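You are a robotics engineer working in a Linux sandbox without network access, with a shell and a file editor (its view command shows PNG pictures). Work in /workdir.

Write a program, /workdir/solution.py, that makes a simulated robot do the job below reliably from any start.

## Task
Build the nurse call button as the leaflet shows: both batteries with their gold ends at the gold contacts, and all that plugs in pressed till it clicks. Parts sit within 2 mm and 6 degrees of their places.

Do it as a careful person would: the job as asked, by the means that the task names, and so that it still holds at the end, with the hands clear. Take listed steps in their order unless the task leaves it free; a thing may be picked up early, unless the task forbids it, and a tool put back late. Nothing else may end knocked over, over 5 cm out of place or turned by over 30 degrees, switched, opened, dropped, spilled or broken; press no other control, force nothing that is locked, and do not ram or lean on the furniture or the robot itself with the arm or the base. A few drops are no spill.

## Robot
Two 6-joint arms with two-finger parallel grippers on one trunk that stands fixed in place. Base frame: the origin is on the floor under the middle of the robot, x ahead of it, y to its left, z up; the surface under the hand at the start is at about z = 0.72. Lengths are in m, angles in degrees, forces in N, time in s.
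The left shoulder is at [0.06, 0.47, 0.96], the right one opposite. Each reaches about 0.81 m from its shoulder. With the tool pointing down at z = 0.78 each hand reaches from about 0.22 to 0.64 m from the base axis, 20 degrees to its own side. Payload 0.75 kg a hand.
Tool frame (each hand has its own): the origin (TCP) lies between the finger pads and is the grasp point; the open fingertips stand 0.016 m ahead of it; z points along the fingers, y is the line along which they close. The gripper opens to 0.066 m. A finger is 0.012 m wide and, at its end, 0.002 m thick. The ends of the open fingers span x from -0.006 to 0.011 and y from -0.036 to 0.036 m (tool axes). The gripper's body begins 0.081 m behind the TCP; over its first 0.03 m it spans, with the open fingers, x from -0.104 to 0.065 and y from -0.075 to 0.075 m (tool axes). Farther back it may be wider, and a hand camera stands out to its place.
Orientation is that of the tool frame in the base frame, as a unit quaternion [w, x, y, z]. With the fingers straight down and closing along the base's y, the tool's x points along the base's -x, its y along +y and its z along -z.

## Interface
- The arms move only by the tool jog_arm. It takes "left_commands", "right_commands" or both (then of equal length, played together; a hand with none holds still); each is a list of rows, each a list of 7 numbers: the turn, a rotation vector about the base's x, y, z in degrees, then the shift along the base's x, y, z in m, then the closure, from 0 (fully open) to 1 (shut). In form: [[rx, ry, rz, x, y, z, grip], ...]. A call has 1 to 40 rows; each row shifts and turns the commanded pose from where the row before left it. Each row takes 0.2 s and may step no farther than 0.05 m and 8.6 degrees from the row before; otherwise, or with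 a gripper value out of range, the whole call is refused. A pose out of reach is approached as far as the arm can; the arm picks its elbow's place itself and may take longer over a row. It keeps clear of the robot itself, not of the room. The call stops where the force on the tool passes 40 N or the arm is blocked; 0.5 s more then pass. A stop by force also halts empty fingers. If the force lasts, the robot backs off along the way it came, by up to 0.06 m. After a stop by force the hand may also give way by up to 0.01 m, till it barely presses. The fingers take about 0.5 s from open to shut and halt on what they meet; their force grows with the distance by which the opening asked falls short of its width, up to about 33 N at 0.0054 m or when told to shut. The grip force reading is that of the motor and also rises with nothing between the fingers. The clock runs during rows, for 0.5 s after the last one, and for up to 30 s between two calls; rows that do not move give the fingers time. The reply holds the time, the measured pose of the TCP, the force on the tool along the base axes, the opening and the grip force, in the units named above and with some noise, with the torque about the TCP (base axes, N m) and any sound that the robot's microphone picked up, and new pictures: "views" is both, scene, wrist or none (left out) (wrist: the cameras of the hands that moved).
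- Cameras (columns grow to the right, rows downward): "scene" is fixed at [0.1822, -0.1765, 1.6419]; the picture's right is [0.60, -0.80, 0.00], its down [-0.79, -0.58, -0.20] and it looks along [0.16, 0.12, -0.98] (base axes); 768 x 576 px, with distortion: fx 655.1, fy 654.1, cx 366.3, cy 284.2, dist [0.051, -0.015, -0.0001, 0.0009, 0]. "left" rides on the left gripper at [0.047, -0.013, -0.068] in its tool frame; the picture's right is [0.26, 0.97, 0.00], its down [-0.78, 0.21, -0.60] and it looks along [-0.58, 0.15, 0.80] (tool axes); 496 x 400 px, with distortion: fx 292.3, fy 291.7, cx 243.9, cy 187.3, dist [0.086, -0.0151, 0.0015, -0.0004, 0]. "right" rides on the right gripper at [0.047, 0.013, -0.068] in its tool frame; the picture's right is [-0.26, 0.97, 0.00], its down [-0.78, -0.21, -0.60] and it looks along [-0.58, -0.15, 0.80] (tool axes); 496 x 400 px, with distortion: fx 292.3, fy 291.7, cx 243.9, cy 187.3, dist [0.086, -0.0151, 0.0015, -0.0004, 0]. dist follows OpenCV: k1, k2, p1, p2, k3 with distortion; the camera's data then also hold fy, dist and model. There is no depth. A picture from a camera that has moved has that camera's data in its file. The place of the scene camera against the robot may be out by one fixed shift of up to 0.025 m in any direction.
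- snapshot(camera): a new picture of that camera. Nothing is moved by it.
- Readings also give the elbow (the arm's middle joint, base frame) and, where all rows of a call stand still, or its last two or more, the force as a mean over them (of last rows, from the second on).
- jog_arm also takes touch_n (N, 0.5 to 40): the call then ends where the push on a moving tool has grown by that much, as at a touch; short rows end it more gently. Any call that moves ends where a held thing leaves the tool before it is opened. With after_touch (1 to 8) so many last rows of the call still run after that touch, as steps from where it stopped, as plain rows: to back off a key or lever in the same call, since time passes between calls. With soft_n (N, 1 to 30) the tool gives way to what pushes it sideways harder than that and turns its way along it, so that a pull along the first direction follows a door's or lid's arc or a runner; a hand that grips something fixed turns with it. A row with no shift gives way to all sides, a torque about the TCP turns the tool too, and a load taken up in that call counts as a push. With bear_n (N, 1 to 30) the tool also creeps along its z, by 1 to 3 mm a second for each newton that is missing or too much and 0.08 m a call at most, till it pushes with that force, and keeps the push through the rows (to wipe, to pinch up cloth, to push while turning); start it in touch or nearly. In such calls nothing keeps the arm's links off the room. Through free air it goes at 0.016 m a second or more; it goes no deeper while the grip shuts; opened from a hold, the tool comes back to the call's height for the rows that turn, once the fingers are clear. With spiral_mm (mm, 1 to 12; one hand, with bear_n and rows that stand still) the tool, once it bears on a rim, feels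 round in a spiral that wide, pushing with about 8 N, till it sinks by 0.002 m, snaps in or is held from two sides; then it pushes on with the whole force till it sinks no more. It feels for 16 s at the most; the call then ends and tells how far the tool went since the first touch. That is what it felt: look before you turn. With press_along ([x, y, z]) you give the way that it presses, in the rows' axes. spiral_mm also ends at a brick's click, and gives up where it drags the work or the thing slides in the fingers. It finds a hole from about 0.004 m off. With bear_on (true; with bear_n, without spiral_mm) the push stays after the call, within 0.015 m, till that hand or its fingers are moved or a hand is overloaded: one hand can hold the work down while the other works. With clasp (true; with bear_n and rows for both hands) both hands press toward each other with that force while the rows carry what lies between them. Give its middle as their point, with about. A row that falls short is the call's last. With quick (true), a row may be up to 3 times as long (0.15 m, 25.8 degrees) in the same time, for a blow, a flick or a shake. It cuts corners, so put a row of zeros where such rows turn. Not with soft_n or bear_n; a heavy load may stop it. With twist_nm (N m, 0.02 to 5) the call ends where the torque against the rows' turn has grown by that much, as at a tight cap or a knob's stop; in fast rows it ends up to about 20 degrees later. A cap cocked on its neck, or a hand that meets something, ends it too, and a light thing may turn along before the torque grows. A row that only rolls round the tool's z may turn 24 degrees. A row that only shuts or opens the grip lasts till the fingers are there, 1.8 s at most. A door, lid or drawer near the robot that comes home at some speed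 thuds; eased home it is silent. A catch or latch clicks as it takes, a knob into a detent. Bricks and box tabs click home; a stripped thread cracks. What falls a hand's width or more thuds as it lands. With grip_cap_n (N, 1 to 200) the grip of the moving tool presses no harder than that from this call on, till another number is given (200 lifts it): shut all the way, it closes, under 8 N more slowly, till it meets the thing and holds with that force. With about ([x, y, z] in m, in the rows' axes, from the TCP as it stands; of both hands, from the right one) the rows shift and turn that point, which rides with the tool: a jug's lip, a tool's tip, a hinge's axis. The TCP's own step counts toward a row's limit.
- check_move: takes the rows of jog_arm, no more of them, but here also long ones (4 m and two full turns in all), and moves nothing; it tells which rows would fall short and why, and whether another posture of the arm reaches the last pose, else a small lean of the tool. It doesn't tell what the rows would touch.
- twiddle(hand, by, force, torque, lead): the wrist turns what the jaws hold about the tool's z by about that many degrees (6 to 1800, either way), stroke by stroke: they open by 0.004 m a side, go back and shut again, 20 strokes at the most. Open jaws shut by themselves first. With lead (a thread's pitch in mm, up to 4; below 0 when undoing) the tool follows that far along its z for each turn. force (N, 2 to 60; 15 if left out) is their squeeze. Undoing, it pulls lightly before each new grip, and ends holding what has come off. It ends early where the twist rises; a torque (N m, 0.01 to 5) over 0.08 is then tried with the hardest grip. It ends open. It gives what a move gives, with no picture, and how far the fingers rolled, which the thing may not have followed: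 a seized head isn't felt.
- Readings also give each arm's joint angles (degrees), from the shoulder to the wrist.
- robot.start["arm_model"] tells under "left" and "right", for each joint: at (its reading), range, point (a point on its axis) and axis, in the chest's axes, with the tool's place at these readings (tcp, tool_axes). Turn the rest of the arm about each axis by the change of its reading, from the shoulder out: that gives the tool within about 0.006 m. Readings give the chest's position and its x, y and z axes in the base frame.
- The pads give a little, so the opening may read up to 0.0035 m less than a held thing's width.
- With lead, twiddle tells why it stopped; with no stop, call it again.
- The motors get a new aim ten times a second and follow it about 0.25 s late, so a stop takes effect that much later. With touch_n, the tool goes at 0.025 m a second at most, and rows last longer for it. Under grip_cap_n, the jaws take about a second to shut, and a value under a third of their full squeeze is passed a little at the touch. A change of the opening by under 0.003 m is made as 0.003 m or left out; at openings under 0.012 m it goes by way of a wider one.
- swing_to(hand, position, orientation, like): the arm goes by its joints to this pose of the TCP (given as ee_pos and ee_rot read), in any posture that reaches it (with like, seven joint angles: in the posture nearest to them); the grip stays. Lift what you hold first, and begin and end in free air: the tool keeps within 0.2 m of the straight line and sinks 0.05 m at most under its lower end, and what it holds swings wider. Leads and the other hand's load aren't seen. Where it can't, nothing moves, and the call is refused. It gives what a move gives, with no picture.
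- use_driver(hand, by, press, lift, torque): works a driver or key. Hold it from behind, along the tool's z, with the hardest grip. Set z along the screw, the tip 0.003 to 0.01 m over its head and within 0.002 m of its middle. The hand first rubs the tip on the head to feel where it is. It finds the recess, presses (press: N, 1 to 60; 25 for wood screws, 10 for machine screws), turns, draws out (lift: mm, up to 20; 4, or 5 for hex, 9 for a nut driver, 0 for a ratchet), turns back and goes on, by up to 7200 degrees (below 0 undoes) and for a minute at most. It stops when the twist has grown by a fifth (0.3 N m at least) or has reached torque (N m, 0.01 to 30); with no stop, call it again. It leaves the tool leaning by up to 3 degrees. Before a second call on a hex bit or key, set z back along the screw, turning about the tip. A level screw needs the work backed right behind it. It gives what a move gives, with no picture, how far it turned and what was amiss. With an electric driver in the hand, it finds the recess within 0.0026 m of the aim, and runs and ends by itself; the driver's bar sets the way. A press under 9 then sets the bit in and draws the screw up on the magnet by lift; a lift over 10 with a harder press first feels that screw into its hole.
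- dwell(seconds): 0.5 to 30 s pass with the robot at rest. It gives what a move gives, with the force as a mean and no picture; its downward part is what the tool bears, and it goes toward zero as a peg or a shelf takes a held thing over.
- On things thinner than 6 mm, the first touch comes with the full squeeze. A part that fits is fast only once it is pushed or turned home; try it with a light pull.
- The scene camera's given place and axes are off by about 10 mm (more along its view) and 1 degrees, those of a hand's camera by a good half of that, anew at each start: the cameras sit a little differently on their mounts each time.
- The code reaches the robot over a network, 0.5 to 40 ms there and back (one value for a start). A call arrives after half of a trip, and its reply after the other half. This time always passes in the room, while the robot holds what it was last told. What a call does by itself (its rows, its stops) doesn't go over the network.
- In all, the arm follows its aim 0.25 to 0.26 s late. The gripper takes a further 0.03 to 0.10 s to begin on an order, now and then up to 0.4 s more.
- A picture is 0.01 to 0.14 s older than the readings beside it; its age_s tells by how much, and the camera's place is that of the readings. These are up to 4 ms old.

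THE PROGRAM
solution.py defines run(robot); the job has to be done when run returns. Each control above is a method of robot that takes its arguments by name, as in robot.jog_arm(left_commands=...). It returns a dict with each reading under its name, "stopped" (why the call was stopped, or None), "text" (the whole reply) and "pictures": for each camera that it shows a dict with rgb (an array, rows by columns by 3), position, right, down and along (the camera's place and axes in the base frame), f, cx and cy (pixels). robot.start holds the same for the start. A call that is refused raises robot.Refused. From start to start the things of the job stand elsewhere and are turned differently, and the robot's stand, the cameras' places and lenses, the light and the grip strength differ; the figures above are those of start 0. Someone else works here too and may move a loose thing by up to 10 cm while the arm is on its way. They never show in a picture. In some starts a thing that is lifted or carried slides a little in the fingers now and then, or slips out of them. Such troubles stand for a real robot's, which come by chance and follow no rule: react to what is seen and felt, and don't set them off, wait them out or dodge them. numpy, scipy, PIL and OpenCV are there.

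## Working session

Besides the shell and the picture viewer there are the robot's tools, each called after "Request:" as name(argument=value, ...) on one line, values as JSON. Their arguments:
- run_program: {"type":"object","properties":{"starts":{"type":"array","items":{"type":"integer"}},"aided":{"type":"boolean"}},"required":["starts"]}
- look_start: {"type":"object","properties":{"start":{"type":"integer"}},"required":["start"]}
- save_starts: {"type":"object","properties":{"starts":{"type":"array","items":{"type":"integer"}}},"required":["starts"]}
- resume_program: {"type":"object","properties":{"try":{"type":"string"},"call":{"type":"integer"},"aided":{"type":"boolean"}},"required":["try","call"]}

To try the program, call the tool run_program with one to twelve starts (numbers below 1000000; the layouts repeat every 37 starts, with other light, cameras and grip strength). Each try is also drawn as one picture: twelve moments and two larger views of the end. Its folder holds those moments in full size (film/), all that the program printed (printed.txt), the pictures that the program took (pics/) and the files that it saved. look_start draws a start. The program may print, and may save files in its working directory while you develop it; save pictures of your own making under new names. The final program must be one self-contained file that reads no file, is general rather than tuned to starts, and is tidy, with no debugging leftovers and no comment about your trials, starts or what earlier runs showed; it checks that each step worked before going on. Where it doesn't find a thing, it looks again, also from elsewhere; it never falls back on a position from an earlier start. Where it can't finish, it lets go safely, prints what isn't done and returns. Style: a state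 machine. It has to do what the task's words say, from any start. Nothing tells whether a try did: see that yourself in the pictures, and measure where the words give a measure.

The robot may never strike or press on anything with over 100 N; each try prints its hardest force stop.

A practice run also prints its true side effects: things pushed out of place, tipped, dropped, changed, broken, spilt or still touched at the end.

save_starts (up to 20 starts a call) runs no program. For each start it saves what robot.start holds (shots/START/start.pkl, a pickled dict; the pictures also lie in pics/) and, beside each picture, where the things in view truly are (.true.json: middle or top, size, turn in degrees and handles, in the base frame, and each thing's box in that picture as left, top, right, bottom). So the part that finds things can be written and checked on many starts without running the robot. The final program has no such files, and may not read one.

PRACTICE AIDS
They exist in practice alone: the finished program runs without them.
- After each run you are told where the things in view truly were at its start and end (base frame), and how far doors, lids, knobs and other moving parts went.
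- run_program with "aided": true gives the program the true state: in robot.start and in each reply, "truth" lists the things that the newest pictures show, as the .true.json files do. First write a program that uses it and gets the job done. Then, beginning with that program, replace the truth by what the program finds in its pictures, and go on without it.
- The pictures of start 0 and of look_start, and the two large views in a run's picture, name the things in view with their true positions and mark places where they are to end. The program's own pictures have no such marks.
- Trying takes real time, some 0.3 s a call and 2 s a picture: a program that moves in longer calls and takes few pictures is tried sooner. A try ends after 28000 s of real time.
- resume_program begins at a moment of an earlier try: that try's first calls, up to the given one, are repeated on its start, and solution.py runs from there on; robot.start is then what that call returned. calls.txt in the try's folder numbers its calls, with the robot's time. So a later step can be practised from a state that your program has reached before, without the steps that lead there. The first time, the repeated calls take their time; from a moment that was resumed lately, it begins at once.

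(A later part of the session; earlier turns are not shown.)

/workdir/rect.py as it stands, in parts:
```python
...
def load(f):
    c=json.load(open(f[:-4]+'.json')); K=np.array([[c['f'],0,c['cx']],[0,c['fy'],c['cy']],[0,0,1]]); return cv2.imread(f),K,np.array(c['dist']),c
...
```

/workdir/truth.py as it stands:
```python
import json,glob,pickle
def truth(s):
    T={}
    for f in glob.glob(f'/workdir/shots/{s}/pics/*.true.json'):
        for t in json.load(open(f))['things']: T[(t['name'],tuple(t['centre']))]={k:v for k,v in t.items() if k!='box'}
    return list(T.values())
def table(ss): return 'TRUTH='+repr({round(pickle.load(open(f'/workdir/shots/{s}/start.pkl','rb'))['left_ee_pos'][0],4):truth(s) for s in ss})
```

View /workdir/start0/pics/000_scene.png

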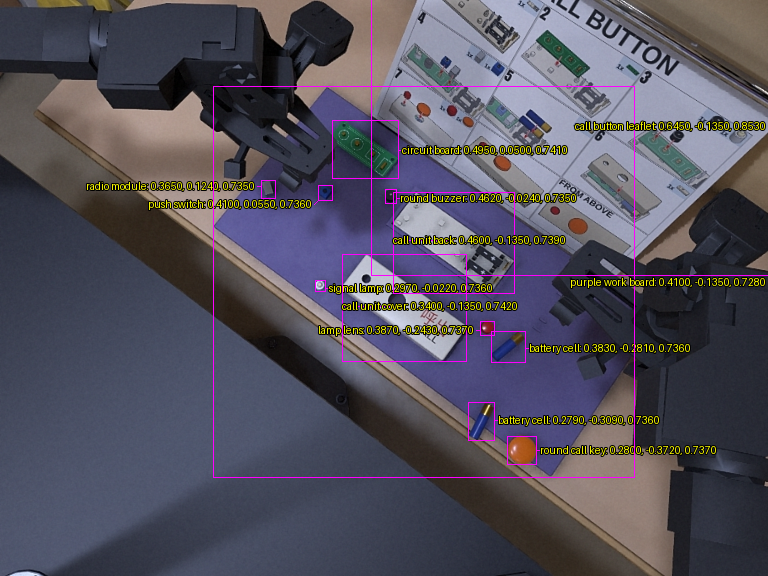

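```bash
cd /workdir && ls runs && ls runs/008_start13 runs/008_start13/pics | head -30 && head -c 1500 runs/008_start13/calls.txt && cat exp3.py exp2.py && python3 -c "
from truth import truth
import numpy as np
for s in (0,7):
    T=truth(s); b=[t for t in T if 'back' in t['name']][0]; a=np.radians(b['yaw']); R=np.array([[np.cos(a),np.sin(a)],[-np.sin(a),np.cos(a)]])
    for t in T: print(s,t['name'],np.round(R@(np.array(t['centre'][:2])-b['centre'][:2])*1000),t['centre'],t['size'],t['yaw'],t.get('tilt'))
"
```

```text
003_start0
004_start0
005_start0
005_start13
005_start24
005_start33
006_start27
006_start32
006_start7
007_start0
007_start11
007_start29
007_start7
008_start13
008_start31
008_start8
009_start13
009_start31
010_start13
011_start13
runs/008_start13:
calls.txt
film
film.png
log.txt
pics
printed.txt
shots.pkl
solution.py

runs/008_start13/pics:
000_left.json
000_left.png
000_right.json
000_right.png
000_scene.json
000_scene.png
005_left.json
005_left.png
007_left.json
007_left.png
010_left.json
010_left.png
014_right.json
014_right.png
017_right.json
017_right.png
019_right.json
019_right.png
024_left.json
1 1.9 s swing_to
2 4.1 s swing_to
3 8.6 s jog_arm
4 8.7 s snapshot
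5 12.1 s jog_arm
6 12.2 s snapshot
7 15.4 s jog_arm
8 15.4 s snapshot
9 20.5 s jog_arm
10 25.3 s jog_arm
11 25.3 s snapshot
12 28.8 s jog_arm
13 28.9 s snapshot
14 32.1 s jog_arm
15 32.1 s snapshot
16 37.3 s jog_arm
17 42.5 s jog_arm
18 42.5 s snapshot
19 44.0 s jog_arm
20 44.1 s snapshot
21 45.1 s jog_arm
22 46.1 s jog_arm
23 47.0 s jog_arm
24 48.0 s jog_arm
25 48.9 s jog_arm
26 50.5 s jog_arm
27 51.5 s jog_arm
28 52.4 s jog_arm
29 53.4 s jog_arm
30 54.3 s jog_arm
31 55.2 s jog_arm
32 57.2 s jog_arm
33 57.2 s snapshot
34 59.3 s jog_arm
35 59.4 s snapshot
36 62.7 s jog_arm
37 62.7 s snapshot
38 64.1 s jog_arm
39 65.0 s jog_arm
40 66.0 s jog_arm
41 67.1 s jog_arm
42 67.2 s snapshot
43 68.5 s jog_arm
44 69.4 s jog_arm
45 70.4 s jog_arm
46 71.3 s jog_arm
47 72.3 s jog_arm
48 73.4 s jog_arm
49 74.6 s jog_arm
50 75.7 s jog_arm
51 76.9 s jog_arm
52 78.0 s jog_arm
53 79.2 s jog_arm
54 80.3 s jog_arm
55 81.5 s jog_arm
56 82.6 s jog_arm
57 83.8 s jog_arm
58 85.4 s jog_arm
59 86.6 s jog_arm
60 87.7 s jog_arm
61 88.9 s jog_arm
62 91.2 s jog_arm
63 93.4 s jog_arm
64 94.5 s jog_arm
65 94.6 s snapshot
66 98.5 s jog_arm
67 99.5 s jog_arm
68 100.4 s jog_arm
69 101.4 s jog_arm
70 102.3 s jog_arm
71 103.3 s jog_arm
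72 104.2 s jog_arm
73 105.4 s jog_arm
74 106.5 s jog_arm
75 107.7 s jog_arm
76 108.8 s jog_arm
77 110.0 s jog_arm
78 111.1 s jog_arm
79 112.3 s jog_arm
80 113.4 s jog_arm
81 114.6 s jog_arm
82 115.7 s jog_arm
83 117.def run(robot):
    rig=Rig(robot); rng=np.random.default_rng(1); arm=rig.arms[0]; np.set_printoptions(precision=2)
    for a in rig.arms: a.anchor(pose(a.shoulder+PARKING,DOWN))
    arm.anchor(pose((.38,.1,.84),DOWN)); q0=arm_joints(arm.shoulder,arm.command); arm.send([q0]*3)
    for tag,amp,n,rest in (('tiny',np.ones(6)*.003,1,1),('wrist',np.array([0,0,0,.3,.3,0]),1,1),('wrist slow',np.array([0,0,0,.3,.3,0]),5,1),('big in band',np.array([.1,.4,.1,0,0,0]),1,1),('big',np.array([.5,1.2,.6,0,0,0]),1,1),('big slow',np.array([.5,1.2,.6,0,0,0]),8,1),('big rest',np.array([.5,1.2,.6,0,0,0]),1,8)):
        X=[];C=[];last=arm_joints(arm.shoulder,arm.command)
        for k in range(14):
            q=q0+rng.uniform(-1,1,6)*amp*DEG; arm.send([last+(q-last)*(i+1)/n for i in range(n)]+[q]*rest); last=q; X.append(arm.joints-q0); C.append(q-q0)
        X=np.array(X)/DEG;C=np.array(C)/DEG; log(tag,'sd meas',X.std(0),'sd err',(X-C).std(0))
        if 'wrist' in tag or 'tiny' in tag: log(np.round(C[:,4],2),'\n',np.round(X[:,4],2))
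    finish()
def rows_to(arm,poses):
    out=[];c=arm.command
    for T in poses: g=gap(T,c); out.append([*(g[3:]/DEG).tolist(),*g[:3].tolist(),0]); c=T
    return out
def run(robot):
    rig=Rig(robot); D=[]
    try:
        for arm in rig.arms: arm.anchor(pose(arm.shoulder+PARKING,DOWN))
        for arm in rig.arms:
            s=arm.outward
            for p,R in (((.40,.06*s,.83),DOWN),((.47,.05*s,.82),rot_z(-s*.7)@rot_y(-.45)@DOWN)):
                arm.anchor(pose(p,R)); q0=arm_joints(arm.shoulder,arm.command); arm.send([q0]*3)
                seq=[0,0]+list(np.arange(1,9))+list(np.arange(7,-9,-1))+list(np.arange(-7,1))+[0,0]
                for k in seq:
                    q=q0+k*np.array([.1,.2,.15,.1,.1,.1])*DEG; arm.send([q]); D.append((arm.side,q,arm.joints,arm.force,arm.reading,arm.command))
            arm.anchor(pose(arm.shoulder+PARKING,DOWN))
        arm=rig.arms[0]; first=True
        for yaw in (0,90,-90):
          for y in (0,.1,.2,.3):
            R=rot_z(yaw*DEG)@DOWN
            arm.anchor(pose((.36,y,.86),R))
            for z in (.745,.85):
                ps=[pose((.36,y,z),R)]+[pose((x,y,z),R) for x in np.arange(.33,.06,-.01)]
                r=robot.check_move(left_commands=rows_to(arm,ps)); log(yaw,y,z,r['text'][:(900 if first else 260)].replace('\n',' | ')); 
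                if first: log(list(r)); first=False
    except Exception: log(traceback.format_exc())
    pickle.dump(D,open('d.pkl','wb')); finish()
0 circuit board [-185.   35.] [0.495, 0.05, 0.741] [0.1, 0.036, 0.008] -90.0 0
0 signal lamp [-113. -163.] [0.297, -0.022, 0.736] [0.013, 0.013, 0.014] 144.0 0
0 round buzzer [-111.    2.] [0.462, -0.024, 0.735] [0.016, 0.016, 0.012] 19.0 0
0 push switch [-190.  -50.] [0.41, 0.055, 0.736] [0.014, 0.014, 0.014] -90.0 0
0 radio module [-259.  -95.] [0.365, 0.124, 0.735] [0.012, 0.02, 0.012] -36.0 0
0 battery cell [ 174. -181.] [0.279, -0.309, 0.736] [0.05, 0.014, 0.014] 8.0 9
0 battery cell [146. -77.] [0.383, -0.281, 0.736] [0.05, 0.014, 0.014] -14.0 9
0 call unit cover [  -0. -120.] [0.34, -0.135, 0.742] [0.17, 0.058, 0.027] -90.0 0
0 round call key [ 237. -180.] [0.28, -0.372, 0.737] [0.036, 0.036, 0.017] -53.0 0
0 lamp lens [108. -73.] [0.387, -0.243, 0.737] [0.018, 0.018, 0.017] 172.0 0
0 purple work board [ -0. -50.] [0.41, -0.135, 0.728] [0.58, 0.27, 0.017] -90.0 0
0 call unit back [0. 0.] [0.46, -0.135, 0.739] [0.17, 0.058, 0.02] -90.0 0
0 call button leaflet [  0. 185.] [0.645, -0.135, 0.853] [0.42, 0.193, 0.265] -90.0 0
7 circuit board [-185.   35.] [0.595, 0.2, 0.741] [0.1, 0.036, 0.008] -90.0 0
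7 signal lamp [-322. -172.] [0.388, 0.337, 0.726] [0.013, 0.013, 0.014] -130.0 90
7 round buzzer [-112.  -68.] [0.492, 0.127, 0.735] [0.016, 0.016, 0.012] -124.0 0
7 push switch [-154.  -55.] [0.505, 0.169, 0.736] [0.014, 0.014, 0.014] 130.0 0
7 radio module [-238. -199.] [0.361, 0.253, 0.726] [0.012, 0.02, 0.012] 12.0 90
7 battery cell [135. -28.] [0.532, -0.12, 0.736] [0.05, 0.014, 0.014] -138.0 9
7 battery cell [ 230. -175.] [0.385, -0.215, 0.736] [0.05, 0.014, 0.014] 15.0 9
7 call unit cover [  -0. -120.] [0.44, 0.015, 0.742] [0.17, 0.058, 0.027] -90.0 0
7 round call key [238.   6.] [0.566, -0.223, 0.737] [0.036, 0.036, 0.017] 75.0 0
7 lamp lens [ -29. -183.] [0.377, 0.044, 0.737] [0.018, 0.018, 0.017] 95.0 0
7 purple work board [ -0. -50.] [0.51, 0.015, 0.728] [0.58, 0.27, 0.017] -90.0 0
7 call unit back [0. 0.] [0.56, 0.015, 0.739] [0.17, 0.058, 0.02] -90.0 0
7 call button leaflet [  0. 185.] [0.745, 0.015, 0.853] [0.42, 0.193, 0.265] -90.0 0
```

```bash
cd /workdir && for r in 008_start13 008_start8 008_start31; do echo == $r; grep -E "==|snap|TROUBLE|result|closed" runs/$r/log.txt | cut -c1-170; done | head -90; python3 - <<'E'
import pickle
d=pickle.load(open('/workdir/shots/0/start.pkl','rb')); print(list(d)); print({k:v for k,v in d['pictures']['left'].items() if k!='rgb'})
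E
```

```text
== 008_start13
  37 == circuit board left cost 0.0 tool z [ 0. -0. -1.] w 0.036000000000000004
  57  closed 0.0348 [-0.6 -0.4  0.3] [-0.   0.2  0.2]
  94  result [ 0.4 -1.2 -0.2] [-0.1  0.1  0. ] [([0.411, 0.044, 0.743], -90.0, 0)]
 119  result [ 0.6 -0.6  0.1] [0.3 0.6 0.1]
 119 == buzzer left cost 0.0 tool z [ 0.  0. -1.] w 0.016
 136  closed 0.0148 [0.3 0.6 0.2] [ 0.1 -0.   0.1]
 174  result [-0.4  0.3 -1.6] [0.9 2.4 0. ] [([0.411, 0.054, 0.747], 103.0, 0)]
 196  result [-0.8  0.4 -0.7] [ 0.6  1.4 -0. ]
 196 == lamp left cost 0.0 tool z [ 0.  0. -1.] w 0.013000000000000001
 212  closed 0.012 [ 0.  -0.9  0. ] [-0.2 -0.  -0.2]
 250  result [-0.8  2.6  6.1] [-5.9  1.1  0.1] [([0.409, 0.079, 0.748], 154.0, 0)]
 276  result [-1.   1.   2.2] [ 4.4  0.7 -0.1]
 276 == radio left cost 1.1 tool z [ 0.  0. -1.] w 0.012
 297  closed 0.0046 [-0.3 -0.2 -0.1] [-0.2 -0.   0.1]
 339  result [-1.9  0.8 -1.1] [ 3.1  4.9 -0.6] [([0.239, 0.13, 0.735], -170.0, 0)]
 364  result [-3.5  2.5  6.6] [-4.9  2.6 -3.7]
 364 == switch left cost 0.2 tool z [ 0. -0. -1.] w 0.014
 383  closed 0.0127 [ 0.3 -0.9  0.3] [-0.3 -0.1  0.2]
 423  result [-0.8  1.5  1.7] [3.1 1.1 0.4] [([0.409, 0.028, 0.748], 0.0, 0)]
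 448  result [-0.7  0.1 -0.6] [-1.7  1.   0.5]
 448 == battery right cost 0.2 tool z [ 0. -0. -1.] w 0.014
 470  closed 0.0127 [-1.1 -0.8 -0.1] [-0.3  0.5  0.6]
 509  result [-0.7  0.8 -1.9] [ 1.5 -0.  -0.1] [([0.34, -0.121, 0.736], -77.0, 9)]
 537  result [ 0.7  1.1 -2.9] [-1.   0.  -0.1]
 537 == battery right cost 0.0 tool z [ 0. -0. -1.] w 0.014
 556  closed 0.0127 [ 0.4 -0.4  0.3] [ 0.1  0.1 -0.2]
 597  result [-0.2  0.6 -1.9] [-1.8  0.   0.2] [([0.397, -0.039, 0.745], -89.0, 9)]
 620  result [ 0.1  0.6 -2. ] [-1.4  0.   0.1]
 620 == cover left cost 0.0 tool z [ 0. -0. -1.] w 0.058
 648  closed 0.0575 [ 0.9 -0.6  0.1] [-0.2 -0.3  0. ]
 683  result [-0.  -0.8  0.1] [-0.1  0.2 -0. ] [([0.41, 0.015, 0.748], -90.0, 0)]
 710  result [ 0.1 -0.3 -0.1] [0.3 0.6 0.2]
 710 == lens right cost 2.6 tool z [ 0.3 -0.  -1. ] w 0.018000000000000002
 737  closed 0.0166 [-0.1 -0.9  0.4] [-0.1  0.2  0.4]
 777  result [-1.  -0.3 -4.1] [-1.7 -0.9  0. ] [([0.409, 0.078, 0.765], 49.0, 0)]
 799  result [-0.6  0.3 -4. ] [-1.7  0.4  0. ]
 799 == key right cost 0.8 tool z [-0.  -0.1 -1. ] w 0.036000000000000004
 821  closed 0.0345 [2.6 2.3 1.5] [ 0.4 -0.6 -0.1]
 857  result [-0.2  0.4  1.6] [0.1 0.5 0. ] [([0.409, 0.026, 0.764], 118.0, 0)]
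 884  result [0.1 0.3 1.3] [0.1 0.1 0. ]
== 008_start8
  36 == circuit board left cost 1.8 tool z [ 0.1 -0.  -1. ] w 0.036000000000000004
  51  closed 0.0349 [ 0.7 -0.1 -0.2] [-0.1 -0.1 -0.2]
  89  result [-0.  -0.  -0.4] [ 0.8  0.2 -0.4] [([0.51, 0.045, 0.743], -90.0, 0)]
 120  result [-0.4  0.   0.4] [ 0.4 -2.  -0.3]
 120 == buzzer left cost 0.4 tool z [ 0.1  0.1 -1. ] w 0.016
 142  closed 0.0146 [-0.6 -0.6  0.6] [0.1 0.2 0. ]
 184  result [ 0.6 -0.3 -0.6] [-2.4 -2.3 -0. ] [([0.509, 0.056, 0.747], -60.0, 0)]
 205  result [ 1.  -0.2 -0.3] [ 0.3 -4.3 -0. ]
 205 == lamp left cost 0.5 tool z [-0.1 -0.1 -1. ] w 0.013000000000000001
 229  closed 0.0121 [-0.3  0.8 -0.5] [ 0.  -0.1 -0. ]
 266  result [-1.4  1.4  1.8] [ 1.4 -0.  -0. ] [([0.509, 0.08, 0.748], 90.0, 5)]
 290  result [-1.5  1.4  1.5] [ 3.2  1.  -0.1]
 290 == radio left cost 4.1 tool z [-0.5 -0.  -0.8] w 0.02
 306  closed 0.0193 [-0.1  0.4  0.2] [ 0.  0. -0.]
 351  result [ 0.   0.2 -1.7] [-0.6 -0.1 -5.1] [([0.504, 0.005, 0.747], 85.0, 1)]
 382  result [-0.2  0.1  1.8] [-3.7  1.1 -2.8]
 382 == switch left cost 2.1 tool z [ 0.4  0.  -0.9] w 0.014
 409  closed 0.0131 [0.1 1.1 0.7] [-0.2  0.   0.1]
 446  result [ 0.2 -0.  -1.3] [-0.4  0.6 -3.3] [([0.511, 0.028, 0.748], -94.0, 0)]
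 473  result [0.6 0.2 1.1] [ 0.1 -1.4 -2.5]
 473 == battery right cost 1.4 tool z [ 0. -0. -1.] w 0.014
 499  closed 0.0128 [ 1.4 -0.5  1.1] [-0.1 -0.4 -0.1]
 542  result [ 0.   0.9 -2.3] [ 0.6 -0.  -1.6] [([0.508, -0.13, 0.736], 96.0, 9)]
 563  result [-1.   2.8 -2.3] [ 0.5 -0.  -0.7]
 563 == battery right cost 0.6 tool z [-0. -0. -1.] w 0.014
 587  closed 0.0128 [0.7 0.4 0.5] [ 0.  -0.3 -0.1]
 593 TROUBLE the right arm was stopped: stopped in row 12 (right hand): the held thing left the tool; the commanded pose is now the measured one
 596 == cover left cost 2.7 tool z [ 0.4  0.  -0.9] w 0.058
 621  closed 0.0574 [-0.1 -0.7  0.6] [ 0.1  0.1 -0. ]
 660  result [-0.2  0.5 -0.4] [ 0.3  0.1 -0.2] [([0.509, 0.016, 0.748], -90.0, 0)]
 692  result [-1.  -0.  -1.5] [ 0.4 -0.  -0.2]
 692 == lens left cost 0.4 tool z [ 0.1  0.1 -1. ] w 0.018000000000000002
 714  closed 0.0166 [ 2.3 -2.8  2.3] [-0.5 -0.6  0. ]
 750  result [ 1.1 -0.9 -3.6] [ 1.7 -2.2 -0.1] [([0.509, 0.08, 0.764], -92.0, 0)]
 772  result [ 0.8 -0.7 -2.8] [-1.4 -1.   0.1]
 772 == key left cost 4.3 tool z [-0.   0.4 -0.9] w 0.036000000000000004
 795  closed 0.0344 [0.4 0.4 0.9] [-0.3 -0.1  0.3]
 834  result [0.  0.  1.4] [ 0.2 -0.3 -0. ] [([0.51, 0.027, 0.764], -88.0, 0)]
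 857  result [-0.3  0.   1.8] [-0.5  0.3  0. ]
== 008_start31
  39 == circuit board left cost 0.0 tool z [-0.  0. -1.] w 0.036000000000000004
  56  closed 0.0348 [0.1 1.2 0.3] [-0.1 -0.1 -0.2]
  92  result [-0.2 -0.9 -0.4] [-0.3  0.2 -0.1] [([0.36, -0.006, 0.743], -90.0, 0)]
 116  result [ 0.1 -0.4 -0.1] [ 0.1  0.8 -0.1]
 116 == buzzer left cost 0.0 tool z [ 0. -0. -1.] w 0.016
 132  closed 0.0145 [ 0.5 -0.7 -0.4] [-0.   0.2 -0.2]
 164  result [ 0.2 -0.6 -3.1] [ 1.3  1.6 -0. ] [([0.36, 0.006, 0.747], 44.0, 0)]
 188  result [-0.4  0.2 -1. ] [ 0.7  0.1 -0. ]
['stopped', 'text', 'clock', 'left_ee_pos', 'left_ee_rot', 'left_force', 'left_wrist_torque', 'left_finger_gap', 'left_gripper_force', 'left_joint angles', 'left_elbow', 'right_ee_pos', 'right_ee_rot', 'right_force', 'right_wrist_torque', 'right_finger_gap', 'right_gripper_force', 'right_joint angles', 'right_elbow', 'chest position', 'chest axes', 'pictures', 'arm_model']
{'position': array([0.301 , 0.0444, 1.0521]), 'right': array([-0.2516,  0.9676,  0.0186]), 'down': array([0.783 , 0.1923, 0.5915]), 'along': array([ 0.5689,  0.1633, -0.806 ]), 'f': 292.3, 'cx': 243.9, 'cy': 187.3, 'fy': 291.7, 'dist': array([ 0.086 , -0.0151,  0.0015, -0.0004,  0.    ]), 'model': 'radial', 'age_s': 0.045}
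```

```bash
cd /workdir && awk '$1>=485 && $1<=506' runs/008_start13/log.txt | grep -vE " v[0-9]+" | cut -c1-120; awk '$1>=662 && $1<=680' runs/008_start13/log.txt | grep -vE " v[0-9]+" | cut -c1-120;  awk '$1>=758 && $1<=774' runs/008_start13/log.txt | grep -vE " v[0-9]+" | cut -c1-120; cat runs/009_start13/log.txt | head -0
```

```text
 488  settle entry [-0.6 -1.2 -0.5] -> [0.7 0.2 0.4] [ 0.  -0.1 -0.3] 6
 489    h9.0 [-0.2  0.4  8. ] [-0.   0.1  0.1] F [-13.7 -17.7   5.1] 0.0127
 490    h6.0 [-0.2 -0.1  4.5] [-0.   0.1 -0.3] F [ -7.3 -10.1   6. ] 0.0127
 491    h3.0 [ 0.5 -1.1  1.8] [-0.2 -0.   0. ] F [ -8.  -10.4   7.1] 0.0127
 492    h0.0 [ 0.5 -0.8  1.3] [-0.2 -0.   0. ] F [ -8.6 -11.    8.3] 0.0127
 493    F3 [-0.2 -0.8 -0.2] [-0.  -0.1  0. ] F [-6.9 -9.3 11.4] 0.0127
 494    F6 [-1.  -1.1 -3.6] [-0.1  0.4 -0. ] F [-10.7 -14.5  10.9] 0.0127
 496    F10 [-1.2 -1.  -4.3] [-0.3  0.4 -0. ] F [-10.4 -14.5  15. ] 0.0127
 497    F14 [-1.2 -1.  -4.5] [-0.3  0.4 -0. ] F [ -9.8 -13.6  18.4] 0.0127
 498    F18 [-1.2 -0.9 -4.6] [-0.1  0.4 -0.1] F [-2.4 -5.5 21.3] 0.0127
 499    F22 [-1.1 -1.  -5.1] [-0.1  0.4 -0.1] F [-2.4 -5.5 23.8] 0.0127
 500    F26 [-1.4 -1.5 -6.8] [-0.1  0.3 -0.1] F [-3.5 -6.5 24.5] 0.0127
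 501    F30 [ -1.6  -2.7 -11.4] [-0.1  0.3 -0.1] F [-1.1 -3.4 24.5] 0.0127
 502    relaxed [ -1.5  -2.7 -11. ] [-0.2  0.4 -0.1] F [-4.2 -5.8  2.5] 0.0127
 662  in hand [-0.4  0.3  0.6] [-0.2 -0.5 -0.3] 0.0575
 663  settle entry [-2.3  0.7 -4.1] -> [-0.1  0.2  0.1] [ 0.1  0.1 -0. ] 1
 664    h6.0 [ 0.2 -0.4  4.6] [-0.1 -0.1  0. ] F [ 0.1  0.3 -0. ] 0.0575
 665    h4.0 [-0.8 -1.2  1.3] [-0.4 -0.2 -0.1] F [ 14.3 -19.9   1. ] 0.0575
 666    h2.0 [-0.6 -1.4  1.5] [-0.2 -0.1 -0.1] F [-1.1  0.1 -0.3] 0.0575
 667    h0.0 [-0.3 -1.5  1.3] [-0.2 -0.1  0. ] F [-1.4 -0.2  1.3] 0.0575
 668    F3 [ 0.1 -1.9  1.2] [-0.4 -0.1  0. ] F [ 3.4 -6.6  4.4] 0.0575
 670    F6 [ 0.3 -1.9  1. ] [-0.5 -0.2  0. ] F [  8.8 -13.4   7.2] 0.0575
 671    F10 [ 0.3 -1.9  1. ] [-0.5 -0.2  0. ] F [  9.6 -13.8  10.4] 0.0575
 672    F14 [ 0.1 -1.7  0.9] [-0.5 -0.1  0.2] F [  7.3 -10.3  13.7] 0.0575
 673    F18 [ 0.3 -1.3  0.1] [-0.9  0.1  0.2] F [ 12.7 -17.8  16.7] 0.0575
 674    F22 [ 0.3 -1.2  0.1] [-0.9  0.1  0.4] F [ 13.  -17.8  19.7] 0.0575
 675    F26 [ 0.3 -1.2  0. ] [-1.2  0.1  0.4] F [ 15.  -20.1  23.7] 0.0575
 676    F30 [ 0.3 -1.2 -0. ] [-1.4  0.1  0.6] F [ 14.9 -20.2  26.8] 0.0575
 678    relaxed [-0.5 -1.7  0. ] [-1.8 -0.1  0.5] F [  7.8 -12.2  -2.4] 0.0575
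 758    h3.3 [-1.3 -0.5  0. ] [-0.4  0.3  0.1] F [-4.  -7.1  2.8] 0.0166
 759    h1.7 [-0.9  0.6  0.8] [-0.2  0.1  0.1] F [ 5.5  8.2 -2. ] 0.0166
 760    h0.0 [-0.9  1.   0.7] [ 0.   0.2 -0.2] F [ 7.7 12.8 -1.2] 0.0166
 761    F3 [-1.   0.6 -1.5] [ 0.2  0.2 -0.3] F [ 8.3 13.6 -1.3] 0.0166
 762    F6 [-1.8 -0.5 -1.6] [-0.   0.5 -0.4] F [1.4 2.6 1.4] 0.0166
 764    F10 [-3.  -0.4 -1.6] [-0.3  0.5 -0.3] F [3.  5.3 3.4] 0.0166
 765    F14 [-2.9 -0.5 -1.8] [-0.3  0.6 -0.4] F [0.9 1.  5.1] 0.0166
 766    F18 [-2.8 -0.4 -2. ] [-0.2  0.7 -0.6] F [4.8 6.6 8.2] 0.0166
 767    F22 [-2.7 -0.7 -2.2] [-0.1  1.  -0.6] F [10.7 17.1 11.6] 0.0166
 768    F26 [-2.9 -0.9 -2.4] [-0.1  1.1 -0.7] F [10.3 15.3 13.5] 0.0166
 769    F30 [-3.9 -1.8 -3.4] [-0.2  1.5 -0.7] F [ 4.1  5.9 16.3] 0.0166
 770    relaxed [-3.3 -1.2 -3. ] [ 0.1  1.4 -0.8] F [3.1 6.3 3.6] 0.0166
```

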